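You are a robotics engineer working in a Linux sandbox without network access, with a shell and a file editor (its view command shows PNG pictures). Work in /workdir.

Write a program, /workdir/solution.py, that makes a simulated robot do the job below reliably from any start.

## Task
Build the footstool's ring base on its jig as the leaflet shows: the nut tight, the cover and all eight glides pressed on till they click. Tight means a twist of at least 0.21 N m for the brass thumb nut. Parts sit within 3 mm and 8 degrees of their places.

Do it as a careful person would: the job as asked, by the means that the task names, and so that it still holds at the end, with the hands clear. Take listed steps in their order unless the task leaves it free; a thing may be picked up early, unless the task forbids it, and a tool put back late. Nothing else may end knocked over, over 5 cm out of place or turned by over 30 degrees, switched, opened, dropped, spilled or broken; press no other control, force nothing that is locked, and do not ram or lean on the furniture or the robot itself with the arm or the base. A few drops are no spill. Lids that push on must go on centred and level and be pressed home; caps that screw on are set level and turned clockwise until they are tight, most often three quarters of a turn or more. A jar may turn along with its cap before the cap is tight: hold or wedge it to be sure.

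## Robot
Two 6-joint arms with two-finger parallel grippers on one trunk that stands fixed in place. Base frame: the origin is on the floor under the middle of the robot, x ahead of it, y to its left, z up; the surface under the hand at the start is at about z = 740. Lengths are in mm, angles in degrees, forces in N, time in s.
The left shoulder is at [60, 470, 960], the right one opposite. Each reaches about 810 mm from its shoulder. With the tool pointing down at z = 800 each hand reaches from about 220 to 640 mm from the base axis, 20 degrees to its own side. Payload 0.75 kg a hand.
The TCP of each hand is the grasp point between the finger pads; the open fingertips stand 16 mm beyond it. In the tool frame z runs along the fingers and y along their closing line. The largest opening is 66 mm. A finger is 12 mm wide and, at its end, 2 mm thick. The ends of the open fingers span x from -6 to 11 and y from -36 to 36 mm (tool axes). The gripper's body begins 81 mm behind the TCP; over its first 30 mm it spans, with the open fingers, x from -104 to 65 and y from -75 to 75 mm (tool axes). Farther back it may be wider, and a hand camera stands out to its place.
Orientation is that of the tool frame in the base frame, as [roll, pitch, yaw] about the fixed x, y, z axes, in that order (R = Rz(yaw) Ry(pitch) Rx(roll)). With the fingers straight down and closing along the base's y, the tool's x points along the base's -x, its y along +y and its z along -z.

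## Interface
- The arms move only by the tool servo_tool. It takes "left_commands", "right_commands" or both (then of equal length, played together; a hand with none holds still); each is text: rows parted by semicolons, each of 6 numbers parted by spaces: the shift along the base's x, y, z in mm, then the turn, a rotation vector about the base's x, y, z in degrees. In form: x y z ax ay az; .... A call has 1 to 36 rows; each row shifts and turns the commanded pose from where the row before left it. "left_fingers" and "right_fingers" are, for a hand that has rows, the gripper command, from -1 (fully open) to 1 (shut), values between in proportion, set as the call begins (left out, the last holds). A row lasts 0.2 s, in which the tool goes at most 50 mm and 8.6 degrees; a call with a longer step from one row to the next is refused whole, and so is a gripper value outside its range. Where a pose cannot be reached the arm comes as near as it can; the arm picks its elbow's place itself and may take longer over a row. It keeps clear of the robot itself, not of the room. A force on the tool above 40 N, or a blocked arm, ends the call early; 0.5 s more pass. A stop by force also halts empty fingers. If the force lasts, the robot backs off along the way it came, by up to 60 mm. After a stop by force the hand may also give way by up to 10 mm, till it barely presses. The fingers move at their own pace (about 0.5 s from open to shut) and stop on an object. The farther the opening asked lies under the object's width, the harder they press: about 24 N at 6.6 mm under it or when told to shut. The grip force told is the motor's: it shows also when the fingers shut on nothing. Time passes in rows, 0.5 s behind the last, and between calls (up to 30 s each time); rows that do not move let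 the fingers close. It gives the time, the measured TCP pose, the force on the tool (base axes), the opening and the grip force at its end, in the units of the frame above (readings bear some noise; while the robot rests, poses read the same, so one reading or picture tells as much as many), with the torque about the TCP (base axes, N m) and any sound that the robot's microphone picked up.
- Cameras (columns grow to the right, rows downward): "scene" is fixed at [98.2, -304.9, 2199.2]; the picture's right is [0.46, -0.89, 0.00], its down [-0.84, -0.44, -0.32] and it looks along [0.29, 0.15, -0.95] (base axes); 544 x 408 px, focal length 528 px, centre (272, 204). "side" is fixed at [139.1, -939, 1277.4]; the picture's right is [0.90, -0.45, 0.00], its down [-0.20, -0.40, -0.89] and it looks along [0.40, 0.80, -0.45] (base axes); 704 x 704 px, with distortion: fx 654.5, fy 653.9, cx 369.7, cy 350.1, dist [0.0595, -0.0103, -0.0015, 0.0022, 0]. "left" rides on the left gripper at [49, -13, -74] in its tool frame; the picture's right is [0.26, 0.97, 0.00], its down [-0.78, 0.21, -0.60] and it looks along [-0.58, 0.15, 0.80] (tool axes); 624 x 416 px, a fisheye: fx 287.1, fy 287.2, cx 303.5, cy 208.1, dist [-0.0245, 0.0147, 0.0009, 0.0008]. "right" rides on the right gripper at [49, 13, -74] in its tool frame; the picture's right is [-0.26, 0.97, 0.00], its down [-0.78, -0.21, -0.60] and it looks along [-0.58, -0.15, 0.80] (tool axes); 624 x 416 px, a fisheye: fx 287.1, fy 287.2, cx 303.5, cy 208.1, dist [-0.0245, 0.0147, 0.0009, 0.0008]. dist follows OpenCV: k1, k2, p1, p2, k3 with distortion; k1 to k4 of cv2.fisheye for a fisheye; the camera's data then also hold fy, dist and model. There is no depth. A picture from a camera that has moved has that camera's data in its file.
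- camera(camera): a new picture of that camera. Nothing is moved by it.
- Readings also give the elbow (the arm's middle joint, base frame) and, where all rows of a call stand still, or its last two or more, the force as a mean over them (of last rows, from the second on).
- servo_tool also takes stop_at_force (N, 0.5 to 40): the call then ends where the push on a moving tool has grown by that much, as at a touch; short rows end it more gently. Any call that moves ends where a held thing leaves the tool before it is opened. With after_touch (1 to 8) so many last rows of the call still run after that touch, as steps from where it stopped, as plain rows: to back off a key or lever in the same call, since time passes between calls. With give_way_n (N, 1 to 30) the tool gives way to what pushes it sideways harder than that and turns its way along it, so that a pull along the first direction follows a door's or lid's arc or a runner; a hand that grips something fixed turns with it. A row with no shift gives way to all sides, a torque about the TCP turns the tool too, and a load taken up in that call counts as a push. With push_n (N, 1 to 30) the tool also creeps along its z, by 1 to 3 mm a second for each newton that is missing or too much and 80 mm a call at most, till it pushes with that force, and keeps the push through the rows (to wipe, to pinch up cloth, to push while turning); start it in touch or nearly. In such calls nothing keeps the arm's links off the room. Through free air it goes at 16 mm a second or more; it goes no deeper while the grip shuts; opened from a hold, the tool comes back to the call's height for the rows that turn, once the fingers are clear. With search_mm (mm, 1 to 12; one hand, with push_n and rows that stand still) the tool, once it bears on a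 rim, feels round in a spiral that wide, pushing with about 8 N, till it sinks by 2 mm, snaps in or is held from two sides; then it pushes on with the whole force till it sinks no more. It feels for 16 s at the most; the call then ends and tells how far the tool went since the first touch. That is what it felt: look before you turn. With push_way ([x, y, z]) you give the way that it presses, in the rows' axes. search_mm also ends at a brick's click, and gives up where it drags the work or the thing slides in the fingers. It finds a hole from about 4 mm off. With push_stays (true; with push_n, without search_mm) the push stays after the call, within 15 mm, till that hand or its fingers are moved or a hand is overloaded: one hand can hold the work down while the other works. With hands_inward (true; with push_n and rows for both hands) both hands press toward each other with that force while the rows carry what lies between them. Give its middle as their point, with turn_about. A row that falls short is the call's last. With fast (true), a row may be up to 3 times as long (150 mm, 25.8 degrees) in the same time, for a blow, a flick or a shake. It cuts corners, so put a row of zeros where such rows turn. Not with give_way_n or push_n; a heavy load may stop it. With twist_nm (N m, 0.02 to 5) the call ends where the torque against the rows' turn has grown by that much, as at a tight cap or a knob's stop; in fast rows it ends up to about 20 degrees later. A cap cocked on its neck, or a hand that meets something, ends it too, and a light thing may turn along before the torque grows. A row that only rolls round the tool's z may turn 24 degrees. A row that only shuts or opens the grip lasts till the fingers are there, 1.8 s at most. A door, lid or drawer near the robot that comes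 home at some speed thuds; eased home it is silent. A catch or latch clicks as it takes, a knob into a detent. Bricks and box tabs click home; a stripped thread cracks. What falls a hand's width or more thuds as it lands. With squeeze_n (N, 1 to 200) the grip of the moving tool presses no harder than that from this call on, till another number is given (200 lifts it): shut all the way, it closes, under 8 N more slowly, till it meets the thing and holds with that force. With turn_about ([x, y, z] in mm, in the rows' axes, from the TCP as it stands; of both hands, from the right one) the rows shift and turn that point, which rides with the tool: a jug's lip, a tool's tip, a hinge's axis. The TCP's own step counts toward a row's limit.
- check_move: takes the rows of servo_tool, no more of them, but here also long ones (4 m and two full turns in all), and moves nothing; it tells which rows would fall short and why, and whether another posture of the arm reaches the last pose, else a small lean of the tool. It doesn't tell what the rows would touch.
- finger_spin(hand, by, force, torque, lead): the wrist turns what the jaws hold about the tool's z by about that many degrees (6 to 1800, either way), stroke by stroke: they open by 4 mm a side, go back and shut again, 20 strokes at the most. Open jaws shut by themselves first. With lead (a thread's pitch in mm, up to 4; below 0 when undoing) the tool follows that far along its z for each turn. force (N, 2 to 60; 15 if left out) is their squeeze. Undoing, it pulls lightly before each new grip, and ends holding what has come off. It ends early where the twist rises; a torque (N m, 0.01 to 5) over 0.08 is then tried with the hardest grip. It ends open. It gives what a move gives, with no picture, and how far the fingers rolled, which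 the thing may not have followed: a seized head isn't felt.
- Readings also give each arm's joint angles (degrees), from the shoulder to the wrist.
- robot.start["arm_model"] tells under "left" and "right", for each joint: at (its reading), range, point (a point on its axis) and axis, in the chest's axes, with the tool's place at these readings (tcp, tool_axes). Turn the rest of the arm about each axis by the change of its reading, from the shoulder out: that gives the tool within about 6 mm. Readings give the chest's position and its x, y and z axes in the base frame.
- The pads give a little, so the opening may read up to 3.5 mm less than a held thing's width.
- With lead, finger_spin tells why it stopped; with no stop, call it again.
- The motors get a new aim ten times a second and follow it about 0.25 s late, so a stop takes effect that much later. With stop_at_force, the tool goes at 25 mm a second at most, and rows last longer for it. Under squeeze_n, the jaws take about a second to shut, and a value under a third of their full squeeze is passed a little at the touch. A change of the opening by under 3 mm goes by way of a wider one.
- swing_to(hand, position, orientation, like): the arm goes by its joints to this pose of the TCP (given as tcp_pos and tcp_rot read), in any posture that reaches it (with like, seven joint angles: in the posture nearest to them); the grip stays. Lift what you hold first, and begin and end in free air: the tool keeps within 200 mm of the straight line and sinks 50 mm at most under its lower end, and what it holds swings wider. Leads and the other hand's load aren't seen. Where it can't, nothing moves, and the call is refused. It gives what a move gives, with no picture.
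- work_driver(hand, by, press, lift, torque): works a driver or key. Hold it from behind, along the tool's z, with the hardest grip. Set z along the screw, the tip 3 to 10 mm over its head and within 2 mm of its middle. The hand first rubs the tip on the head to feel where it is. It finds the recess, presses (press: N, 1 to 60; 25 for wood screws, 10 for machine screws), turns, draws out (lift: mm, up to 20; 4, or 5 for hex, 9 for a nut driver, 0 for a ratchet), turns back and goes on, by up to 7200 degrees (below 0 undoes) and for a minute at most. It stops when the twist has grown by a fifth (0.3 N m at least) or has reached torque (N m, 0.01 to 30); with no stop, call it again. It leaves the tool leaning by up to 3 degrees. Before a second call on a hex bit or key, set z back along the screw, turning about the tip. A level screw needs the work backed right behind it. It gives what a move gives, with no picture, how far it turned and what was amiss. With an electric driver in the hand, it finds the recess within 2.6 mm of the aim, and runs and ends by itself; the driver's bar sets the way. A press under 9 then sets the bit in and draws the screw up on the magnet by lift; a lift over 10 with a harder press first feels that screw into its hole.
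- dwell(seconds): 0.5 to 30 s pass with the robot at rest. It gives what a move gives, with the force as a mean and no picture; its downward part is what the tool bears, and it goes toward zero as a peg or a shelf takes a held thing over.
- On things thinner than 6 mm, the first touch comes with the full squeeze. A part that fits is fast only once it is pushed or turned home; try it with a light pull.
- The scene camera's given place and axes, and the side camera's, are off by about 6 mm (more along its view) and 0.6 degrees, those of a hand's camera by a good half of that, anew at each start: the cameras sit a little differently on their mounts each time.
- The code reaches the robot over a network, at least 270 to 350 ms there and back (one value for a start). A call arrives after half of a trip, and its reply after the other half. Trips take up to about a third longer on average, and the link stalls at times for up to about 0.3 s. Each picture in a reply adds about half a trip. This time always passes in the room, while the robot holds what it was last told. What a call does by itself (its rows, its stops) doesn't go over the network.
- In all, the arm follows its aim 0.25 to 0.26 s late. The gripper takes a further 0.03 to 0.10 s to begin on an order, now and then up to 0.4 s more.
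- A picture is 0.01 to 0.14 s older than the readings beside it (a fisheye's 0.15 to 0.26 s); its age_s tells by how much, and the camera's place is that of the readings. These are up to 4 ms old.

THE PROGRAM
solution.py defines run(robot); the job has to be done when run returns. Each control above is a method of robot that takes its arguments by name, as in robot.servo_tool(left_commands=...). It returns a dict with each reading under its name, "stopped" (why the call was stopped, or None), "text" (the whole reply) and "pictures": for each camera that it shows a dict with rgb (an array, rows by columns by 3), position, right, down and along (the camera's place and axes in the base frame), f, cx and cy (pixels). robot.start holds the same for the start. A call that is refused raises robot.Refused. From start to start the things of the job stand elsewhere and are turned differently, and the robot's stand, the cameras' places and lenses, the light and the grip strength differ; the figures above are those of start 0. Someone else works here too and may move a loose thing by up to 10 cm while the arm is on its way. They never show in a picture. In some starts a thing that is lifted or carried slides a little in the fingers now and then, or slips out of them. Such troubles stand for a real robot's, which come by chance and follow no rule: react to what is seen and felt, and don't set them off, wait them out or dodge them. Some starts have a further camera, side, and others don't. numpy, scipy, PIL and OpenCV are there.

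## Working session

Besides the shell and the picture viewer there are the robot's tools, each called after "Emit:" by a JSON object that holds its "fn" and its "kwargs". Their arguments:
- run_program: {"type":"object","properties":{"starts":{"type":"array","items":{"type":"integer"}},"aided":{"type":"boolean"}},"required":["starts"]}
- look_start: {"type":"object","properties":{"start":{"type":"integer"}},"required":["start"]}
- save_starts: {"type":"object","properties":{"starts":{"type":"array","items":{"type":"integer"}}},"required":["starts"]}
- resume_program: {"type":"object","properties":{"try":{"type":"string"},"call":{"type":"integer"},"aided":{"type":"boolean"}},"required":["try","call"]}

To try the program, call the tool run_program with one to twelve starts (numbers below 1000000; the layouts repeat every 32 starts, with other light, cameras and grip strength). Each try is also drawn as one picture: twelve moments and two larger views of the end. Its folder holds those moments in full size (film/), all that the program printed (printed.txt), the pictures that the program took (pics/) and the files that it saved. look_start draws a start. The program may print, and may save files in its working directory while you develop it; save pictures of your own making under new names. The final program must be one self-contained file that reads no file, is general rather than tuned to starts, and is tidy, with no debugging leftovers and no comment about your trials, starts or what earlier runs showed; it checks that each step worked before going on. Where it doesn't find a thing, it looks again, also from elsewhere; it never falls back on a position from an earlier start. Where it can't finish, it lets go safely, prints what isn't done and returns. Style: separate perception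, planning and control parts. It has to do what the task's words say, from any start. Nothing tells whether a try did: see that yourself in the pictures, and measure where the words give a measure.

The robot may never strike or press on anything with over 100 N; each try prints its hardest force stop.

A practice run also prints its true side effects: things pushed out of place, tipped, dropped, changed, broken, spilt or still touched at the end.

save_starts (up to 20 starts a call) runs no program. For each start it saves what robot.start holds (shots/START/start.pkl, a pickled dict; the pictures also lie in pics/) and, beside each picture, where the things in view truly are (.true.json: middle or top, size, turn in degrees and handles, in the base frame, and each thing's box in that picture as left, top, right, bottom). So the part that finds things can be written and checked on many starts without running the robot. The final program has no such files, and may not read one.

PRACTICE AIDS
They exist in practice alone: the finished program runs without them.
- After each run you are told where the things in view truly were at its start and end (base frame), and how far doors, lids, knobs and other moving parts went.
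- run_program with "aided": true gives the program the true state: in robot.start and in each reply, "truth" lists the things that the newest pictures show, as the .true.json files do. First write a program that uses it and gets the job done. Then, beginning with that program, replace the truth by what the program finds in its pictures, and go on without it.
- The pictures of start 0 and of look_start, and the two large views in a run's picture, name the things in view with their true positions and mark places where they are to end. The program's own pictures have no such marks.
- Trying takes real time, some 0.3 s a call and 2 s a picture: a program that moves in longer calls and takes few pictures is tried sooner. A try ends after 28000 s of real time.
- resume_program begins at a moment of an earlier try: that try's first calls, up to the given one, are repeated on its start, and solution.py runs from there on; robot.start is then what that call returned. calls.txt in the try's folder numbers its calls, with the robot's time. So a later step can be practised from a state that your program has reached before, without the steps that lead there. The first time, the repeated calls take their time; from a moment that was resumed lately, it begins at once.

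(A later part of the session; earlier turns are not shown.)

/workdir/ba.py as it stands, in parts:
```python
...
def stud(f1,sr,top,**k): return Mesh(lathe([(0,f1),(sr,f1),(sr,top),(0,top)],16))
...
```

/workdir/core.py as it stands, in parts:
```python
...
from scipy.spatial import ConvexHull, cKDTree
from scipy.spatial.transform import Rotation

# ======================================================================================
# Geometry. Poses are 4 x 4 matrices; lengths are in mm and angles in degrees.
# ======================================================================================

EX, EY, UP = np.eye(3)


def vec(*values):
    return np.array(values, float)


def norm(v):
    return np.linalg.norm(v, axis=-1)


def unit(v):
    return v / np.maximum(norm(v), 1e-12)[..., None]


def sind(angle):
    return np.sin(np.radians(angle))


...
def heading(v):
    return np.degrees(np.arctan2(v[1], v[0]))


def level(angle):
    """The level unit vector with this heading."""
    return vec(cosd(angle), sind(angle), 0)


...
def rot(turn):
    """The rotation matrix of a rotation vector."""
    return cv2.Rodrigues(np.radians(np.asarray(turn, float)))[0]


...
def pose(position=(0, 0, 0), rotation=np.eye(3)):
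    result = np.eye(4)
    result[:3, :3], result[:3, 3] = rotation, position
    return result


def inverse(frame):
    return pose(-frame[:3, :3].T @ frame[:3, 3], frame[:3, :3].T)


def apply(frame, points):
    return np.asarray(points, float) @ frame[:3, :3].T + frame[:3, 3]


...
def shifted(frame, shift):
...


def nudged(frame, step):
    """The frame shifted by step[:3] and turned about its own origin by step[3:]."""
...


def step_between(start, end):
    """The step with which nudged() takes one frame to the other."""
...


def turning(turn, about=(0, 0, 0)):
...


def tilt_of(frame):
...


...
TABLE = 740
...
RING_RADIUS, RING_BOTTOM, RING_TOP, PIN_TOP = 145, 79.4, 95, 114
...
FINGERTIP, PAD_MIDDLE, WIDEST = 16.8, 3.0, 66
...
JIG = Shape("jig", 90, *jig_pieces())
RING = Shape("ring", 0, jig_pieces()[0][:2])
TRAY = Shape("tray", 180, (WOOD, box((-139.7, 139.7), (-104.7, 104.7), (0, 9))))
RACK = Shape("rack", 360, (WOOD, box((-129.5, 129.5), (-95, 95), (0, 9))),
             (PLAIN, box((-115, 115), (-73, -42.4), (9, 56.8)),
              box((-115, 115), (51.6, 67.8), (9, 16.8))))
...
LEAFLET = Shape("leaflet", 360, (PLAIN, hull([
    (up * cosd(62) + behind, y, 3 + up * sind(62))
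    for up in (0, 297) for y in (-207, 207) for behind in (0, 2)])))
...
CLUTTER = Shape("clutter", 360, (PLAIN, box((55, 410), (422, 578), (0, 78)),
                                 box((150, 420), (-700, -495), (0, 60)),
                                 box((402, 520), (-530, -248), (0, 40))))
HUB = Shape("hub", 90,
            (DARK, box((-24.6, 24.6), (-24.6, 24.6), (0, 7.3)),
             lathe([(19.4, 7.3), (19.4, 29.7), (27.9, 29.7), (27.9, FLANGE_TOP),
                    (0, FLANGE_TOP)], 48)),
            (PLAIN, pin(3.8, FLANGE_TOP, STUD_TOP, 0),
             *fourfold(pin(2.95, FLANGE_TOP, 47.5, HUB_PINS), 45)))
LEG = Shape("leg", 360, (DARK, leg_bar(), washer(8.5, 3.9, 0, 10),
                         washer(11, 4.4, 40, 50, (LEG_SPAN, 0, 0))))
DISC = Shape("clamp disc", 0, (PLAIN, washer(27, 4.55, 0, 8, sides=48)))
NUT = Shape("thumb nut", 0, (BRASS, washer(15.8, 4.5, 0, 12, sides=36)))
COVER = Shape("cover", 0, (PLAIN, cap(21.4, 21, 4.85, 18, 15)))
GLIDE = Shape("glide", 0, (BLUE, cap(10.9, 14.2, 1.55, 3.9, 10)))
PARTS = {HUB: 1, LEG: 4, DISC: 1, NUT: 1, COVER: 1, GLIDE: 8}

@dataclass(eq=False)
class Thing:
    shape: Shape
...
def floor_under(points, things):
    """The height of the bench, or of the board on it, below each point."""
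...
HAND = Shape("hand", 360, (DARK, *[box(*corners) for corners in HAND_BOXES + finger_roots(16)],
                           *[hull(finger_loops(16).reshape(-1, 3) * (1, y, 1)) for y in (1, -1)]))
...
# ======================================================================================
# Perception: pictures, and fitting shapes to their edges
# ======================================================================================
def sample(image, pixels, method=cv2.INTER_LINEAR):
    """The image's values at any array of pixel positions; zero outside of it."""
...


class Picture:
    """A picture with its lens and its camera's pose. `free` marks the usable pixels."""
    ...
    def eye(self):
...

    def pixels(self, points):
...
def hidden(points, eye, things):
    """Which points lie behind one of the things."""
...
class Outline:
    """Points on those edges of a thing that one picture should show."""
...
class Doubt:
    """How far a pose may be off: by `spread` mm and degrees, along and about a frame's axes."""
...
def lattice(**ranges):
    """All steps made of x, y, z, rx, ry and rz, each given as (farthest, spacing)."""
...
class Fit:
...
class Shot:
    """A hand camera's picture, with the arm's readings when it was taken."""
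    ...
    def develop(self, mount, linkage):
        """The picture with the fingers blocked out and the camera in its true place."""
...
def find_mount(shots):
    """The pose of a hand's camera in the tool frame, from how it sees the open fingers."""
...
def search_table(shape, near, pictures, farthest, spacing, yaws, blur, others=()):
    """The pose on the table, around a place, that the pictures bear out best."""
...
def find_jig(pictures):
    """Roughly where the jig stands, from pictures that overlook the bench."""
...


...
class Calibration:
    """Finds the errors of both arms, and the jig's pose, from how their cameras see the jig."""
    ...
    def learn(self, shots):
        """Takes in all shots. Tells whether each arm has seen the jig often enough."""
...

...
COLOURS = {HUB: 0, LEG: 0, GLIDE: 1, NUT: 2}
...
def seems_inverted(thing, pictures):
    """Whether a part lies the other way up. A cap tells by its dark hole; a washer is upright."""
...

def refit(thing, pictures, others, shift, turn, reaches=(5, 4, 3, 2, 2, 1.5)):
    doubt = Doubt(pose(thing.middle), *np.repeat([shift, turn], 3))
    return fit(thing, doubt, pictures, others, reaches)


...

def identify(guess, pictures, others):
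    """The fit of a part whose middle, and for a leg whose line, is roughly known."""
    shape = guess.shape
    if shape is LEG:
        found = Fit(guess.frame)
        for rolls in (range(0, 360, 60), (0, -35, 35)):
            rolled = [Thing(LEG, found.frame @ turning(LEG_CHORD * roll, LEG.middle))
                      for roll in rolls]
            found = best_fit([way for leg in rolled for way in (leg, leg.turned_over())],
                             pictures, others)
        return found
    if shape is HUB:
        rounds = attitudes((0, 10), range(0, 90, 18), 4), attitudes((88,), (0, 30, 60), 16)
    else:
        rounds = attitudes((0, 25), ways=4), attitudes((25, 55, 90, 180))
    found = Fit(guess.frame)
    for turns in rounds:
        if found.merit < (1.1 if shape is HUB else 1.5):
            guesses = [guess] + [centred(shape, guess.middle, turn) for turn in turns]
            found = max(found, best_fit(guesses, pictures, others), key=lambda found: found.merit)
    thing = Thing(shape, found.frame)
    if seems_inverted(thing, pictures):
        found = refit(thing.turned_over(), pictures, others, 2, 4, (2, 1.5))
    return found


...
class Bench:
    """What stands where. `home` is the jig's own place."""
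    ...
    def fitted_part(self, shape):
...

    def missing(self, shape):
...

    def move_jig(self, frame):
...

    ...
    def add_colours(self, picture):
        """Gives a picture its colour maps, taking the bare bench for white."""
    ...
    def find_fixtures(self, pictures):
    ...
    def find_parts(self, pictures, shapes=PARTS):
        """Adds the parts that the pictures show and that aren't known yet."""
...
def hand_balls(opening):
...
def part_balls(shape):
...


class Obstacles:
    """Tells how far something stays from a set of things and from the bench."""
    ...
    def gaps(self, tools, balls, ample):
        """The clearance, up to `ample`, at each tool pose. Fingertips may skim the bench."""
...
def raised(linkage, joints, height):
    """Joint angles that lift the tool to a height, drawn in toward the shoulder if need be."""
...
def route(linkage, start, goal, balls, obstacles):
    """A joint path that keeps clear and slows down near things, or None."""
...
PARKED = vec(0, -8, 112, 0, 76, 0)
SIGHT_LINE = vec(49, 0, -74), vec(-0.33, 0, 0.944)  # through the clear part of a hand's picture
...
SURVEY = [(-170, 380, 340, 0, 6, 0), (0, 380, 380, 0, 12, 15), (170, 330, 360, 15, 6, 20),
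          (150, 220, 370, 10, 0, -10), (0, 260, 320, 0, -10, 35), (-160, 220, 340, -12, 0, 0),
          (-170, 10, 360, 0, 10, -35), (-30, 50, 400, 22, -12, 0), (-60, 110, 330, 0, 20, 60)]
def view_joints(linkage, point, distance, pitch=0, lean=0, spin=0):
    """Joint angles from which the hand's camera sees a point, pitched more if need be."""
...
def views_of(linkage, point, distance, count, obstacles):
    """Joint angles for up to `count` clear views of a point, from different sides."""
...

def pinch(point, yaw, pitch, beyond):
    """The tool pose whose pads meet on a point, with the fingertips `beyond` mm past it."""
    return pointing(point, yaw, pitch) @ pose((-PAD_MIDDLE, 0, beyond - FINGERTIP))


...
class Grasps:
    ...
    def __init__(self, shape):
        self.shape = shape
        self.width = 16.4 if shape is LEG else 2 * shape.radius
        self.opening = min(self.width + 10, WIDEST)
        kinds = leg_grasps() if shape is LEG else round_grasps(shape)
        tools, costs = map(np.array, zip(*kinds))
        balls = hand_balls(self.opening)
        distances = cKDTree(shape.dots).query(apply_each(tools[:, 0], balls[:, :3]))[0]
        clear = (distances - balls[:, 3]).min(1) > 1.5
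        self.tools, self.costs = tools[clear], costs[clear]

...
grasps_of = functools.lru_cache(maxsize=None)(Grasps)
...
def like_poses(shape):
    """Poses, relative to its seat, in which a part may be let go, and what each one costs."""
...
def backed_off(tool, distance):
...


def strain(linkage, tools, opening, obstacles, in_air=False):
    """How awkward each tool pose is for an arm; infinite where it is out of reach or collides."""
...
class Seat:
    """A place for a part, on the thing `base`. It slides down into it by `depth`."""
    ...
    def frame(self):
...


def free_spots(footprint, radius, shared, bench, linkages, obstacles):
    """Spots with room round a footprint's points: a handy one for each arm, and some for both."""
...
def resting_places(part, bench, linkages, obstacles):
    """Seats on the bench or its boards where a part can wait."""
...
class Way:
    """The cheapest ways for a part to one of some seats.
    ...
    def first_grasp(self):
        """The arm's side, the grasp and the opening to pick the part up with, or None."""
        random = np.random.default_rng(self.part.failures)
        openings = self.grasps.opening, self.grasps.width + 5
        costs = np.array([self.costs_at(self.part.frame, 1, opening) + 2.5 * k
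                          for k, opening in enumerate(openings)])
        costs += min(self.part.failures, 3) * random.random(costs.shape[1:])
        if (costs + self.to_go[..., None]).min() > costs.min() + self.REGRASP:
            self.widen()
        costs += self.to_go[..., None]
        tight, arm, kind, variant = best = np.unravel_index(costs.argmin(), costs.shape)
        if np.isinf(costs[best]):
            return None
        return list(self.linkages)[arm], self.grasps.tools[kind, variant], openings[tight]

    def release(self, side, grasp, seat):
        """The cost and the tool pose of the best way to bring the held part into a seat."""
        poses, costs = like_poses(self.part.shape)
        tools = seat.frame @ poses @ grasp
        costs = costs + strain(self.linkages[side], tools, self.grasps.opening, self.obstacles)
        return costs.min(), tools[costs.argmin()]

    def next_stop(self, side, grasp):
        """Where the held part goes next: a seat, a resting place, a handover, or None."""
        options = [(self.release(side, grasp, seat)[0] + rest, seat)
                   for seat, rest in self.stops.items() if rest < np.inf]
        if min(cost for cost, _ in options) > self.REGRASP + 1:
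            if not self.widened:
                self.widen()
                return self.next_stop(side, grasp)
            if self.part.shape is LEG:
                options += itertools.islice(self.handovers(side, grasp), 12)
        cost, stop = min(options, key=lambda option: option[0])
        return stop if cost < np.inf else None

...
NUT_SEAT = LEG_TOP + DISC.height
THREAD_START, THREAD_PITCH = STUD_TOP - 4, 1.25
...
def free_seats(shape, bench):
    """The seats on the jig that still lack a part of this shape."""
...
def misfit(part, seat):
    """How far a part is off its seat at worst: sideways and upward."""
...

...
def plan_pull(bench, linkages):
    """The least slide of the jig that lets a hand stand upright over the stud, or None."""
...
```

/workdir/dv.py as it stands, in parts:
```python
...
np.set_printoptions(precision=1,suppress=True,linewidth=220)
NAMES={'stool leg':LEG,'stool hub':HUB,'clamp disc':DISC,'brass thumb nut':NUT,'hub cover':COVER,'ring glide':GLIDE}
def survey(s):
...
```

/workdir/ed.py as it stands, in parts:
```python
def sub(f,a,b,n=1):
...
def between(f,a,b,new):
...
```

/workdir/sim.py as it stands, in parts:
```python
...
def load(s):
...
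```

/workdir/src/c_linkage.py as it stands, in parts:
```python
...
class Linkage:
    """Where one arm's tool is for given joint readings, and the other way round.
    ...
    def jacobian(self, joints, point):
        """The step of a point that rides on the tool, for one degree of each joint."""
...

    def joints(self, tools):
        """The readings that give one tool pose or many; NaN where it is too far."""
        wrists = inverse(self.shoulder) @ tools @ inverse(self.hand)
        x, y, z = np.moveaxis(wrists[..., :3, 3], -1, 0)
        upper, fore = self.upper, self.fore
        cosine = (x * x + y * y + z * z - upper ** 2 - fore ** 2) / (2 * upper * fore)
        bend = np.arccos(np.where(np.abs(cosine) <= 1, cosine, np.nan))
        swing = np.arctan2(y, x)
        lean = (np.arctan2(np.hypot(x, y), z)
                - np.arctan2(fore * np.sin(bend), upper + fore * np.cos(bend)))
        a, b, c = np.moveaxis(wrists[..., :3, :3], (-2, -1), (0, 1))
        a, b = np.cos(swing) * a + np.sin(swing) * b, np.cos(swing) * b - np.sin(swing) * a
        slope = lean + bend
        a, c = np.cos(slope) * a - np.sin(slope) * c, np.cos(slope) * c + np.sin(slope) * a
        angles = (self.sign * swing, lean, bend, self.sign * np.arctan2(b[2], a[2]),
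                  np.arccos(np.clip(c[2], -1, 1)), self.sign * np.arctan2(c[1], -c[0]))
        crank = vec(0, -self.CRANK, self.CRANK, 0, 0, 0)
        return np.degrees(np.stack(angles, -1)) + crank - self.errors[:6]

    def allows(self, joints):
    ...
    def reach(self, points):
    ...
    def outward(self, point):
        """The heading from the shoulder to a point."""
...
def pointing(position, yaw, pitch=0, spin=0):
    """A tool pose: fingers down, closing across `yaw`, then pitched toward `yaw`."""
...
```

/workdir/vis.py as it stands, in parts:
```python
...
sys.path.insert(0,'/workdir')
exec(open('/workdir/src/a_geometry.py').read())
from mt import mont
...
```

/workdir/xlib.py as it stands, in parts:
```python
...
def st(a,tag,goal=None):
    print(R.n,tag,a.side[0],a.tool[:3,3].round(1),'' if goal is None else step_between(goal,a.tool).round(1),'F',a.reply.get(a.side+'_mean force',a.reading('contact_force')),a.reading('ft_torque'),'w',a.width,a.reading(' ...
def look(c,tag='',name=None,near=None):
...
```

```bash
cd /workdir && cat > src/m_arm.py <<'E'
# ======================================================================================
# Control: the arms
# ======================================================================================

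class Trouble(Exception):
    """A step went wrong. Looking again and starting it anew may mend it."""


class Arm:
    """Moves one arm along joint paths, leading each joint by the slack of its friction."""

    SLACK = vec(0.3, 0.75, 0.4, 0.12, 0.15, 0.22)
    GIVE = vec(0.73, 0.225, 0.2, 0.6, 0.48, 3.0)  # degrees for each N m
    MAX_ROWS = 36

    def __init__(self, robot, side):
        self.robot, self.side = robot, side
        self.nominal = self.linkage = Linkage(side)
        self.load = self.grasp = None  # the part in the hand, and the tool's pose in its frame
        self.slack, self.free, self.clicked = self.SLACK.copy(), False, False
        self.take(robot.start)
        self.forget_aim()

    def take(self, reply):
        self.reply = reply
        turn = Rotation.from_euler("xyz", self.reading("tcp_rot"), degrees=True)
        self.q = self.nominal.joints(pose(self.reading("tcp_pos"), turn.as_matrix()), nearest=True)
        sounds = str(reply.get("heard", ""))
        if "snap" in sounds or "pop" in sounds:
            self.clicked = sounds.rfind("snap") > sounds.rfind("pop")
        if self.load:
            self.load.frame = self.tool @ inverse(self.grasp)

    def reading(self, name):
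        return np.array(self.reply[f"{self.side}_{name}"], float)

    @property
    def tool(self):
        return self.linkage.tool(self.q)

    @property
    def width(self):
        return float(self.reading("width"))

    @property
    def flipped(self):
        return self.reading("joint angles")[5] < 0

    def send(self, aims, opening=None, **options):
        """Plays commanded poses, one a row. Tells whether no twist has cut them short."""
        if opening is not None:
            options[f"{self.side}_fingers"] = float(np.clip(1 - 2 * opening / WIDEST, -1, 1))
        rows = []
        for start, end in zip([self.aim] + aims, aims):
            step = step_between(start, end)
            count = int(max(norm(step[:3]) / 49, norm(step[3:]) / 8.5)) + 1
            rows += [np.round(step / count, 3)] * count
        for first in range(0, len(rows), self.MAX_ROWS):
            some = rows[first:first + self.MAX_ROWS]
            text = ";".join(" ".join(f"{value:.3f}" for value in row) for row in some)
            self.take(self.robot.servo_tool(**{f"{self.side}_commands": text}, **options))
            for row in some:
                self.aim = nudged(self.aim, row)
            hitch = self.reply["stopped"] or next((k for k in self.reply if "reach" in k), None)
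            if hitch:
                self.forget_aim()
            if self.load and self.width < 5:
                dropped, self.load = self.load, None
                raise Trouble(f"the {dropped.shape.name} slipped out of the fingers")
            if hitch and "twist_nm" in options:
                return False
            if hitch:
                raise Trouble(f"the {self.side} arm was stopped: {hitch}")
        return True

    def unflip(self, joints):
        """Takes a wrist that has turned over back to these joint angles."""
        goal = self.nominal.tool(joints)
        angles = Rotation.from_matrix(goal[:3, :3]).as_euler("xyz", degrees=True)
        self.take(self.robot.swing_to(
            hand=self.side, position=goal[:3, 3].tolist(), orientation=angles.tolist(),
            like=np.insert(joints, 2, 0).tolist()))
        self.forget_aim()

    def forget_aim(self):
        self.aim = self.nominal.tool(self.q)
        self.sense, self.run = np.zeros(6), np.zeros(6)

    def lead(self, path, least=0.06):
        """The joint commands under which the joints themselves run along this path."""
        command, rest, commands = self.nominal.joints(self.aim, nearest=True), self.q, []
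        for q in path:
            moves = np.abs(q - rest) > least
            sense = np.where(moves, np.sign(q - rest), self.sense)
            self.run = self.run * (sense == self.sense) + moves * np.abs(q - rest)
            self.sense, rest = sense, np.where(moves, q, rest)
            command = np.where(moves, q + sense * self.slack, command)
            commands.append(command)
        return commands

    def follow(self, path, free=True, **options):
        """Runs along a joint path and eases to a halt; `free` says that it ends in free air."""
        if not np.isfinite(path).all():
            raise Trouble(f"the {self.side} arm doesn't reach that far")
        *path, end = [self.q] + list(path)
        while abs(end - path[-1]) @ self.linkage.SWEEP > 8:
            path.append(end + 0.35 * (path[-1] - end))
        before = self.sense * (self.run > 1) * self.free
        done = self.send([self.nominal.tool(q) for q in self.lead(path[1:] + [end, end])], **options)
        self.free = done and free
        if self.free:
            self.learn_lag((before * self.sense < 0) & (self.run > 1))
        return done

    def learn_lag(self, turned_back):
        """Splits how far each joint trails into its slack and an error of the aim."""
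        surprise = self.nominal.joints(self.aim, nearest=True) - self.q - self.sense * self.slack
        growth = 0.12 * turned_back * (self.run < 12) * np.clip(self.sense * surprise, -0.5, 0.5)
        self.slack = np.clip(self.slack + growth, 0.4 * self.SLACK, 2 * self.SLACK)
        self.aim = self.nominal.tool(self.q + self.sense * self.slack)

    def line(self, goal, pace):
        """The joint path on which the tool goes straight, `pace` mm a row."""
        step = step_between(self.tool, goal)
        count = int(max(norm(step[:3]) / pace, norm(step[3:]) / 6)) + 1
        tools = [nudged(self.tool, step * (k + 1) / count) for k in range(count)]
        return self.linkage.joints(np.array(tools))

    def move(self, goal, pace=12, **options):
        self.follow(self.line(goal, pace), **options)

    def settle(self, goal, within=0.8, tries=4):
        """Brings the tool to a pose nearby, correcting till it is there."""
        for _ in range(tries + 1):
            miss = step_between(self.tool, goal)
            if norm(miss[:3] * (1, 1, 0.4)) < within and norm(miss[3:]) < within:
                break
            self.move(goal)

    def shut(self):
        self.send([self.aim] * 3, 0)

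    def let_go(self, opening):
        self.load = None
        self.send([self.aim] * 3, opening)

    def push(self, force):
        """Presses down with this force, beyond the joints' friction, from where the tool rests."""
        tip = apply(self.tool, (PAD_MIDDLE, 0, FINGERTIP - 4))
        torques = np.degrees(self.linkage.jacobian(self.q, tip)[:3].T @ (-force * UP)) / 1000
        beyond = self.GIVE * torques
        goal = self.nominal.tool(self.q + beyond + np.clip(3 * beyond, -self.slack, self.slack))
        step = step_between(self.aim, goal)
        self.send([nudged(self.aim, step * share) for share in (0.35, 0.7, 1, 1)])
        self.free = False

    def relax(self):
        """Takes the command back to where the tool is."""
        rest = self.nominal.tool(self.q)
        self.send([nudged(self.aim, step_between(self.aim, rest) / 2), rest])
        self.sense, self.run = np.zeros(6), np.zeros(6)


class Arms:
    """Moves either arm about the bench, with the other one out of the way."""

    def __init__(self, robot):
        self.by_side = {side: Arm(robot, side) for side in Calibration.SIDES}
        self.bench = None

    def __iter__(self):
        return iter(self.by_side.values())

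    @property
    def linkages(self):
        return {arm.side: arm.linkage for arm in self}

    def other(self, arm):
        return next(other for other in self if other is not arm)

    def nearest(self, point):
        return min(self, key=lambda arm: arm.linkage.reach(point))

    def travel(self, arm, joints, alone=True):
        """Takes an arm to these joint angles. An empty hand opens on the way."""
        other = self.other(arm)
        if alone:
            self.park(other)
        if arm.flipped:
            arm.follow(np.linspace(arm.q, raised(arm.linkage, arm.q, TABLE + 260), 12)[1:])
            arm.unflip(PARKED)
        balls = hand_balls(grasps_of(arm.load.shape).opening if arm.load else WIDEST)
        if arm.load:
            held = part_balls(arm.load.shape)
            balls = np.r_[balls, np.c_[apply(inverse(arm.grasp), held[:, :3]), held[:, 3]]]
        things = (self.bench.things(arm.load) if self.bench else []) + [Thing(HAND, other.tool)]
        path = route(arm.linkage, arm.q, joints, balls, Obstacles(things))
        if path is None:
            raise Trouble(f"the {arm.side} arm has no clear way")
        arm.follow(path, opening=None if arm.load else WIDEST)

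    def travel_to(self, arm, tool, alone=True):
        joints = arm.linkage.joints(tool)
        if not np.isfinite(joints).all():
            raise Trouble(f"the {arm.side} arm doesn't reach that far")
        self.travel(arm, joints, alone)

    def park(self, *arms):
        for arm in arms:
            if abs(arm.q - PARKED).max() > 4:
                self.travel(arm, PARKED, alone=False)
E
cat > src/n_eyes.py <<'E'
# ======================================================================================
# Control: looking
# ======================================================================================

class Eyes:
    """Takes the pictures from which the picture of the bench is kept up to date."""

    def __init__(self, robot, arms):
        self.robot, self.arms, self.mounts = robot, arms, None

    @property
    def bench(self):
        return self.arms.bench

    def picture(self, camera):
        return Picture(self.robot.camera(camera=camera)["pictures"][camera])

    def shot(self, arm):
        return Shot(arm.side, arm.q, arm.width, self.picture(arm.side))

    def developed(self, shot):
        linkage = self.arms.linkages[shot.side]
        return self.bench.add_colours(shot.develop(self.mounts[shot.side], linkage))

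    def look(self, arm):
        return self.developed(self.shot(arm))

    def survey(self, views, shift=(0, 0, 0)):
        """Shots of the whole bench, each arm taking its own side."""
        shots = []
        for arm, (ahead, aside, *view) in itertools.product(self.arms, views):
            point = self.bench.home[:3, 3] + vec(ahead, -aside * arm.linkage.sign, 10) + shift
            joints = view_joints(arm.linkage, point, *view)
            if joints is not None:
                self.arms.travel(arm, joints)
                shots.append(self.shot(arm))
        return shots

    def get_bearings(self):
        """Finds the jig, learns the arms' errors from it, and finds the fixtures and parts."""
        fixed = [name for name in ("scene", "side") if name in self.robot.start["pictures"]]
        for cameras in (fixed[:1], fixed, fixed + ["left", "right"]):
            self.arms.park(*self.arms)
            self.arms.bench = Bench(find_jig([self.picture(camera) for camera in cameras]))
            shots = self.survey(SURVEY)
            by_side = {arm.side: [s for s in shots if s.side == arm.side] for arm in self.arms}
            if not all(by_side.values()):
                continue
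            self.mounts = {side: find_mount(some) for side, some in by_side.items()}
            calibration = Calibration(self.mounts, self.bench.home)
            if calibration.learn(shots):
                break
        else:
            raise Trouble("the jig wasn't found")
        for arm in self.arms:
            arm.linkage = calibration.linkages[arm.side]
        self.arms.bench = Bench(calibration.jig)
        pictures = [self.developed(shot) for shot in shots]
        self.bench.find_fixtures(pictures)
        self.bench.find_parts(pictures)

    def search_bench(self, turn):
        """Seeks all loose parts afresh; each turn looks from slightly different places."""
        pictures = [self.developed(shot) for shot in self.survey(SURVEY, 35 * level(137 * turn))]
        self.bench.loose.clear()
        self.bench.find_fixtures(pictures)
        self.bench.find_parts(pictures)

    def look_round(self, point, distance, count, *without):
        """Pictures of a point from several sides."""
        arm, pictures = self.arms.nearest(point), []
        obstacles = Obstacles(self.bench.things(*without))
        for joints in views_of(arm.linkage, point, distance, count, obstacles):
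            self.arms.travel(arm, joints)
            pictures.append(self.look(arm))
        return pictures

    def inspect(self, part):
        """Tells from nearby how a loose part lies, or seeks it round about if it has gone."""
        others = self.bench.things(part)
        distance = 170 + part.shape.extent
        if part.middle[2] < TABLE + PIN_TOP + 15:
            pictures = self.look_round(part.middle, distance, 3, part)
            found = identify(part, pictures, others) if pictures else Fit(part.frame)
            if is_convincing(part.shape, found, pictures, others):
                part.frame, part.sure = on_floor(part.shape, found.frame, others), True
                return
        else:
            pictures = []
        self.bench.loose.remove(part)
        pictures += self.look_round(vec(*part.middle[:2], TABLE + 25), 340, 3)
        for found in self.bench.find_parts(pictures, [part.shape]):
            found.failures = part.failures
        raise Trouble(f"a {part.shape.name} isn't where it was")

    def confirm(self, part, arm):
        """Corrects a part's pose from the hand that is about to take it."""
        picture, others = self.look(arm), self.bench.things(part)
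        found = track(part, Doubt(pose(part.middle), 2, 2, 1, 2, 2, 2), [picture], others)
        seen = Thing(part.shape, found.frame)
        inverted = tilt_of(seen.frame) < 30 and seems_inverted(seen, [picture])
        if inverted or not is_convincing(part.shape, found, [picture], others):
            raise Trouble(f"a {part.shape.name} doesn't lie as it did")
        part.frame = on_floor(part.shape, found.frame, others)

    def check_grasp(self, arm, picture):
        """Corrects how the part lies in the hand."""
        part, pads = arm.load, arm.tool @ pose((PAD_MIDDLE, 0, FINGERTIP - 4))
        found = track(part, Doubt(pads, 2.5, 0.4, 2.5, 2, 5, 2), [picture], ())
        if found.merit < 1.3:
            guesses = Doubt(pads).poses(part.frame, lattice(x=(6, 6), ry=(20, 20)))
            fits = [track(Thing(part.shape, guess), Doubt(pads, 4, 0.6, 4, 6, 10, 6), [picture], ())
                    for guess in guesses]
            found = max([found] + fits, key=lambda one: one.merit + 0.1 * (one is found))
        if found.share > 0.4:
            part.frame, arm.grasp = found.frame, inverse(found.frame) @ arm.tool

    def check_jig(self, picture, near, shift=1.5):
        """Corrects the jig's pose as this picture sees it. Tells whether it was there."""
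        jig = self.bench.jig
        self.bench.move_jig(pose((*jig.frame[:2, 3], TABLE), rot(UP * heading(jig.frame[:3, 0]))))
        doubt = Doubt(pose(near), shift, shift, 1.5, 0.3, 0.3, shift / 2)
        found = track(jig, doubt, [picture], self.bench.things(jig))
        if found.share > 0.45:
            self.bench.move_jig(found.frame)
        return found.share > 0.45

    def check_seat(self, seat, picture):
        """Corrects the poses of the jig, and of the hub if the seat is on its stud."""
        if not self.check_jig(picture, seat.frame[:3, 3]):
            self.find_jig_again()
            raise Trouble("the jig has moved")
        hub = seat.base
        if hub.shape is HUB:
            doubt = Doubt(seat.frame, 0.6, 0.6, 0.2, 0.1, 0.1, 0.5)
            hub.frame = fit(hub, doubt, [picture], self.bench.things(hub)).frame

    def find_jig_again(self):
        jig = self.bench.jig
        pictures = self.look_round(jig.frame[:3, 3] + UP * PIN_TOP, 300, 2)
        yaws = heading(jig.frame[:3, 0]) + np.arange(-30, 31, 5)
        if pictures:
            self.bench.move_jig(search_table(JIG, jig.frame[:3, 3], pictures, 112, 7, yaws, 3))
        if not any([self.check_jig(picture, jig.middle, 4) for picture in pictures]):
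            raise Trouble("the jig wasn't found")

    def sits_right(self, part, seat, picture):
        """Whether a part that was let go lies in its seat. Its pose is corrected either way."""
        self.check_seat(seat, picture)
        others = self.bench.things(part)
        doubt = Doubt(seat.frame @ pose(part.shape.middle), 1.5, 1.5, 1.5, 3, 2, 2)
        found = track(Thing(part.shape, seat.frame), doubt, [picture], others)
        part.frame = found.frame
        aside, above = misfit(part, seat)
        return (is_convincing(part.shape, found, [picture], others)
                and aside < 2.7 and above < 3 and tilt_of(found.frame) < 7)
E
cat > src/o_hands.py <<'E'
# ======================================================================================
# Control: handling the parts
# ======================================================================================

class Hands:
    """Picks parts up, passes them on, sets them down and presses them home."""

    STAND_OFF = 35

    def __init__(self, arms, eyes):
        self.arms, self.eyes, self.bench = arms, eyes, arms.bench

    def withdraw(self, arm, opening):
        """Opens the fingers a little and draws the hand back."""
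        arm.let_go(opening)
        arm.relax()
        arm.move(backed_off(arm.tool, self.STAND_OFF))

    def carry(self, part, seats):
        """Takes a part one step on its way to one of the seats. Returns the arm and the place."""
        arm = next((arm for arm in self.arms if arm.load is part), None)
        if arm is None and not part.sure:
            self.eyes.inspect(part)
        way = Way(part, seats, self.bench, self.arms.linkages)
        part.sure = False
        arm = arm or self.pick(part, way)
        for _ in range(4):
            stop = way.next_stop(arm.side, arm.grasp)
            if isinstance(stop, Seat):
                self.put(arm, way, stop)
                return arm, stop
            if stop is None:
                break
            arm = self.hand_over(arm, stop)
        self.lay_down(arm)
        raise Trouble(f"the {part.shape.name} lay badly in the hand")

    def pick(self, part, way):
        choice = way.first_grasp()
        if choice is None:
            raise Trouble(f"no hand gets at the {part.shape.name}")
        side, approach, grasp, opening = choice
        arm = self.arms.by_side[side]
        self.arms.travel_to(arm, backed_off(part.frame @ approach, self.STAND_OFF))
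        self.eyes.confirm(part, arm)
        self.grip(arm, part.frame @ approach, opening, part.shape)
        arm.load, arm.grasp = part, grasp
        closing = arm.tool[:3, 1]
        arm.move(shifted(arm.tool, 28 * unit(UP - closing * closing[2])), 9)
        return arm

    def grip(self, arm, tool, opening, shape):
        """Brings the open fingers round a thing, shuts them, and checks by their width."""
        arm.send([arm.aim], opening)
        near = backed_off(tool, 5)
        arm.move(backed_off(tool, 16))
        arm.settle(backed_off(tool, 16), within=1.5, tries=1)
        arm.move(near, 5)
        if norm(step_between(arm.tool, near)[:3]) < 5:
            arm.settle(near, within=1.2, tries=1)
            arm.move(tool, 3, free=False)
            arm.shut()
            if min(abs(arm.width - width) for width in GRIP_WIDTHS[shape]) < 3:
                return
        self.withdraw(arm, opening)
        raise Trouble(f"the fingers missed the {shape.name}")

    def put(self, arm, way, seat):
        """Looks at the part and its seat from close by, lowers it in and lets go."""
        part = arm.load
        tool = way.release(arm.side, arm.grasp, seat)[1]
        self.arms.travel_to(arm, way.lookout(arm.side, arm.grasp, tool, seat))
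        picture = self.eyes.look(arm)
        self.eyes.check_grasp(arm, picture)
        if seat.depth:
            self.eyes.check_seat(seat, picture)
        cost, tool = way.release(arm.side, arm.grasp, seat, arm.tool)
        if np.isinf(cost):
            raise Trouble(f"the {part.shape.name} has turned in the fingers")
        arm.clicked = False
        if seat.depth:
            self.insert(arm, tool, seat.depth)
        else:
            arm.settle(shifted(tool, 5 * UP), within=1.5, tries=2)
            arm.move(shifted(tool, -0.5 * UP), 3, free=False)
        if part.shape is GLIDE and seat.depth:
            self.press_till_click(arm, (4, 7, 10))
        self.withdraw(arm, way.grasps.opening)

    def insert(self, arm, tool, depth):
        """Lowers the held part into its seat, trying a little to each side if it stands on top."""
        for aside in [0 * UP] + [1.6 * level(angle) for angle in (0, 180, 90, 270)]:
            goal = shifted(tool, aside)
            arm.settle(shifted(goal, UP * (depth + 3)))
            arm.move(shifted(goal, -UP), 3, free=False)
            if arm.tool[2, 3] > tool[2, 3] + 1 and not arm.clicked:
                arm.push(2.5)
            if arm.tool[2, 3] < tool[2, 3] + 3 or arm.clicked:
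                return
            arm.relax()
            arm.move(shifted(arm.tool, UP * (tool[2, 3] + depth + 5 - arm.tool[2, 3])), 6)
        raise Trouble(f"the {arm.load.shape.name} didn't go into its seat")

    @staticmethod
    def press_till_click(arm, forces):
        for force in forces:
            if not arm.clicked:
                arm.push(force)

    def press_home(self, part):
        """Presses on a part's top with shut fingertips. Tells whether it clicked."""
        top = apply(part.frame, UP * part.shape.height)
        side, tool = best_poke(top, self.arms.linkages, Obstacles(self.bench.things(part)))
        arm = self.arms.by_side[side]
        self.arms.travel_to(arm, shifted(tool, 25 * UP))
        arm.shut()
        arm.clicked = False
        arm.settle(shifted(tool, 4 * UP), within=1.2)
        arm.move(shifted(tool, -UP), 2, free=False)
        self.press_till_click(arm, (4, 8, 12, 17))
        arm.relax()
        arm.move(shifted(arm.tool, 28 * UP))
        return arm.clicked

    def hand_over(self, giver, handover):
        part, taker = giver.load, self.arms.other(giver)
        self.arms.travel_to(giver, handover.tool)
        planned = part.frame
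        self.eyes.check_grasp(giver, self.eyes.look(giver))
        if norm(step_between(planned @ handover.grasp, part.frame @ handover.grasp)) > 10:
            raise Trouble(f"the {part.shape.name} has turned in the fingers")
        self.arms.travel_to(taker, backed_off(part.frame @ handover.grasp, 45), alone=False)
        picture, others = self.eyes.look(taker), [Thing(HAND, giver.tool)]
        found = track(part, Doubt(pose(part.middle), 3, 3, 3, 1.5, 1.5, 1.5), [picture], others)
        if found.share < 0.4:
            raise Trouble(f"the {taker.side} hand didn't see the {part.shape.name}")
        opening = grasps_of(part.shape).opening
        self.grip(taker, found.frame @ handover.grasp, opening, part.shape)
        taker.load, taker.grasp = part, handover.grasp
        self.withdraw(giver, opening)
        self.arms.park(giver)
        return taker

    def lay_down(self, arm):
        """Lowers the held part onto a free spot, however it lies in the hand, and lets go."""
        part = arm.load
        tool = drop_off(part, arm.grasp, arm.linkage, self.bench)
        self.arms.travel_to(arm, shifted(tool, 25 * UP))
        arm.move(tool, 5, free=False)
        self.withdraw(arm, grasps_of(part.shape).opening)

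    def slide_jig(self, angle, goal):
        """Takes the jig by its ring at an angle, and slides it to the goal."""
        jig = self.bench.jig
        side, grasp = ring_grasp(angle, goal, self.bench, self.arms.linkages)
        arm = self.arms.by_side[side]
        self.arms.travel_to(arm, backed_off(jig.frame @ grasp, self.STAND_OFF + 15))
        self.eyes.check_seat(Seat(jig, grasp), self.eyes.look(arm))
        self.grip(arm, jig.frame @ grasp, RING_OPENING, RING)
        start, way = arm.tool, (goal - jig.frame)[:3, 3] * (1, 1, 0)
        try:
            for _ in range(50):
                gone = (arm.tool - start)[:3, 3] @ unit(way)
                if gone > norm(way) - 2:
                    break
                ahead = shifted(start, unit(way) * min(gone + 10, norm(way)))
                lacking = arm.linkage.joints(ahead, nearest=True) - arm.q
                command = arm.nominal.joints(arm.aim, nearest=True)
                arm.send([arm.nominal.tool(command + share * lacking) for share in (0.5, 1)])
        finally:
            arm.relax()
            self.bench.move_jig(shifted(jig.frame, (arm.tool - start)[:3, 3] * (1, 1, 0)))
            self.withdraw(arm, RING_OPENING)
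        self.eyes.find_jig_again()


class NutRunner:
    """Screws the nut down with an upright hand, stroke by stroke."""

    TIGHT, WANTED = 0.21, 0.27  # N m
    STROKE = 140  # degrees to either side of the wrist's middle
    TRAVEL = 360 * (THREAD_START - NUT_SEAT) / THREAD_PITCH

    def __init__(self, hands):
        self.hands, self.hub = hands, hands.bench.fitted_part(HUB)
        self.arm = hands.arms.nearest(self.hub.middle)
        self.turned, self.idle_twists = 0, []

    def tool(self, spin, turned):
        height = np.interp(turned, (0, self.TRAVEL), (THREAD_START, NUT_SEAT))
        middle = apply(self.hub.frame, UP * (height + NUT.height / 2))
        return pinch(middle, self.arm.linkage.outward(middle) - spin, 0, 3.5) @ pose(0.5 * EX)

    def spin(self):
        return self.arm.q[5] * self.arm.linkage.sign

    def twist(self):
        return abs(self.arm.reading("ft_torque")[2])

    def take_hold(self):
        """Turns the open hand back over the nut, and grips it."""
        arm, goal = self.arm, self.tool(-self.STROKE, self.turned)
        spins = np.arange(self.spin(), -self.STROKE, -8.2)[1:]
        tools = [shifted(self.tool(spin, self.turned), 3 * UP) for spin in [*spins, -self.STROKE]]
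        arm.follow(arm.linkage.joints(np.array(tools)))
        arm.settle(goal, within=0.9, tries=2)
        arm.shut()
        if abs(arm.width - GRIP_WIDTHS[NUT][0]) > 3:
            raise Trouble("the fingers missed the nut")

    def stroke(self):
        """Turns clockwise. Tells whether the nut ran freely all the way."""
        arm, start = self.arm, self.spin()
        tools = [self.tool(turn - self.STROKE, self.turned + turn)
                 for turn in np.linspace(0, 2 * self.STROKE - 10, 34)[1:]]
        free = arm.follow(arm.linkage.joints(np.array(tools)), free=False, twist_nm=0.13)
        self.turned += self.spin() - start
        if free:
            self.idle_twists.append(self.twist())
        return free

    def tighten(self):
        """Turns on in small steps. Returns the greatest twist beyond that of free running."""
        arm, start, most = self.arm, self.spin(), 0
        idle = np.median(self.idle_twists or [0.13])
        for _ in range(30):
            if most >= self.WANTED or self.spin() > min(start + 30, 165):
                break
            arm.send([arm.aim @ turning(UP * (1.5 if most < 0.1 else 0.7))] * 2)
            most = max(most, self.twist() - idle)
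        self.turned += self.spin() - start
        return most

    def run(self):
        """Returns the twist at which the nut was left."""
        arm, eyes = self.arm, self.hands.eyes
        start = arm.linkage.joints(self.tool(-self.STROKE, self.turned), nearest=True)
        self.hands.arms.travel(arm, raised(arm.linkage, start, self.tool(0, 0)[2, 3] + 35))
        eyes.check_seat(Seat(self.hub, pose(UP * NUT_SEAT)), eyes.look(arm))
        arm.move(shifted(self.tool(-self.STROKE, self.turned), 8 * UP), opening=NUT_OPENING)
        twists = []
        try:
            for _ in range(12):
                self.take_hold()
                if not self.stroke():
                    twists.append(self.tighten())
                    if twists[-1] >= self.WANTED or len(twists) == 3:
                        break
                arm.let_go(NUT_OPENING)
                arm.relax()
        finally:
            arm.let_go(NUT_OPENING)
            arm.relax()
            self.hands.arms.travel(arm, raised(arm.linkage, arm.q, arm.tool[2, 3] + 40))
        return max(twists, default=0)
E
cat > src/p_job.py <<'E'
# ======================================================================================
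# The job
# ======================================================================================

class Job:
    """Goes through the leaflet's steps, checking each and trying again where it failed."""

    TRIES = 9

    def __init__(self, robot):
        self.robot, self.arms = robot, Arms(robot)
        self.eyes = Eyes(robot, self.arms)
        self.bench = self.hands = self.nut_runner = None
        self.searches = 0

    def steps(self):
        def fitting(shape, text):
            return [(text, functools.partial(self.fit, shape))] * PARTS[shape]

        return [("finding the jig and the parts", self.begin),
                ("bringing the jig within reach", self.draw_jig_near),
                *fitting(HUB, "the hub into its nest"),
                *fitting(LEG, "a leg onto its pins"),
                *fitting(DISC, "the clamp disc onto the stud"),
                ("the nut onto the stud and tight", self.fasten_nut),
                *fitting(COVER, "the cover pressed on"),
                *fitting(GLIDE, "a glide pressed on"),
                ("the jig back in its place", self.return_jig)]

    def persist(self, step):
        """Repeats a step until it tells that it is done."""
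        trouble = Trouble("it took too many moves")
        for _ in range(self.TRIES):
            try:
                if any(step() for _ in range(6)):
                    return
            except (Trouble, self.robot.Refused) as latest:
                trouble = latest
        raise Trouble(trouble)

    def begin(self):
        self.eyes.get_bearings()
        self.bench, self.hands = self.arms.bench, Hands(self.arms, self.eyes)
        return True

    def draw_jig_near(self):
        pull = plan_pull(self.bench, self.arms.linkages)
        if pull is None:
            return True
        waiting = [arm.load for arm in self.arms if arm.load] + pull.in_the_way
        if waiting:
            self.carry(waiting[0], places_aside(waiting[0], pull, self.bench, self.arms.linkages))
        else:
            self.hands.slide_jig(pull.angle, pull.goal)
        return False

    def return_jig(self):
        way = apply(inverse(self.bench.jig.frame), self.bench.home[:3, 3])
        if norm(way) < 25:
            return True
        self.hands.slide_jig(heading(-way), self.bench.home)
        return False

    def carry(self, part, seats):
        try:
            return self.hands.carry(part, seats)
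        except Trouble:
            part.failures += 1
            raise

    def next_part(self, shape):
        """The part in a hand, else the loose part of this shape that is easiest to take."""
        for arm in self.arms:
            if arm.load and arm.load.failures % 3 == 2:
                self.hands.lay_down(arm)
            elif arm.load:
                return arm.load
        parts = [part for part in self.bench.loose if part.shape is shape]
        if all(part.failures > 3 for part in parts):
            self.searches += 1
            self.eyes.search_bench(self.searches)
            parts = [part for part in self.bench.loose if part.shape is shape]
        if not parts:
            raise Trouble(f"no loose {shape.name} was found")
        return min(parts, key=lambda part: awkwardness(part, self.bench))

    def fit(self, shape):
        part, seats = self.next_part(shape), free_seats(shape, self.bench)
        arm, seat = self.carry(part, seats)
        if seat not in seats:
            return False
        clicked = arm.clicked
        arm.let_go(WIDEST)
        if not self.eyes.sits_right(part, seat, self.eyes.look(arm)) and not clicked:
            raise Trouble(f"the {shape.name} doesn't sit right")
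        if shape in (COVER, GLIDE) and not (clicked or self.hands.press_home(part)):
            raise Trouble(f"the {shape.name} didn't click")
        part.frame = seated(part, seat)
        self.bench.loose.remove(part)
        self.bench.fitted.append(part)
        return True

    def fasten_nut(self):
        if self.bench.missing(NUT):
            if self.fit(NUT):
                self.nut_runner = NutRunner(self.hands)
            return False
        runner, nut = self.nut_runner, self.bench.fitted_part(NUT)
        twist = runner.run()
        seat = Seat(runner.hub, pose(UP * NUT_SEAT))
        if not self.eyes.sits_right(nut, seat, self.eyes.look(runner.arm)):
            raise Trouble("the nut didn't run down")
        nut.frame = seat.frame
        if twist < runner.TIGHT:
            raise Trouble(f"the nut took only {twist:.2f} N m")
        return True

    def finish(self):
        """Lets go of whatever is held and takes the hands clear."""
        for arm in self.arms:
            try:
                if arm.load:
                    self.hands.lay_down(arm)
                self.arms.park(arm)
            except (Trouble, self.robot.Refused) as trouble:
                print(f"The {arm.side} hand isn't clear: {trouble}.")


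def run(robot):
    job = Job(robot)
    steps = job.steps()
    try:
        while steps:
            job.persist(steps[0][1])
            del steps[0]
    except Trouble as trouble:
        print(f"Stopped, as {trouble}. Not done: {'; '.join(text for text, _ in steps)}.")
    else:
        print("The ring base is built.")
    finally:
        job.finish()
E
python3 - <<'E'
from ed import *
sub('c_linkage.py','''    def joints(self, tools):
        """The readings that give one tool pose or many; NaN where it is too far."""''','''    def joints(self, tools, nearest=False):
        """The readings that give one tool pose or many; where it is too far, NaN or the nearest."""''')
sub('c_linkage.py','cosine, np.nan))','cosine, 1 if nearest else np.nan))')
sub('f_parts.py','def refit(','''def is_convincing(shape, found, pictures, others):
    """Whether a fit lies on clear edges, with the part's own colour within them."""
    if found.share < 0.5 or found.count < 12:
        return False
    if shape not in COLOURS:
        return True
    colours = []
    for picture in pictures:
        outline = Outline(Thing(shape, found.frame), picture, others)
        inside = apply(found.frame, (outline.points - 3 * outline.outward)[outline.rim])
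        colours.extend(sample(picture.maps, picture.pixels(inside))[:, COLOURS[shape]])
    return found.share + np.mean(colours) > 0.72


def on_floor(shape, frame, others):
    """The pose, lifted if the part would sink into what it stands on."""
    points = apply(frame, shape.mesh.points)
    return shifted(frame, UP * max(np.percentile(floor_under(points, others) - points[:, 2], 90), 0))


def refit(''')
sub('j_grasps.py','def pinch(','''GRIP_WIDTHS = {HUB: [55], LEG: [16.4, 9], DISC: [53], NUT: [31], COVER: [42], GLIDE: [21], RING: [24]}
RING_OPENING, NUT_OPENING = 38, 44


def pinch(''')
sub('j_grasps.py','''        self.shape = shape
        self.width = 16.4 if shape is LEG else 2 * shape.radius
        self.opening = min(self.width + 10, WIDEST)
''','''        self.opening = GRIP_WIDTHS[shape][0] + 11
''')
sub('j_grasps.py','self.grasps.width + 5','self.grasps.opening - 5')
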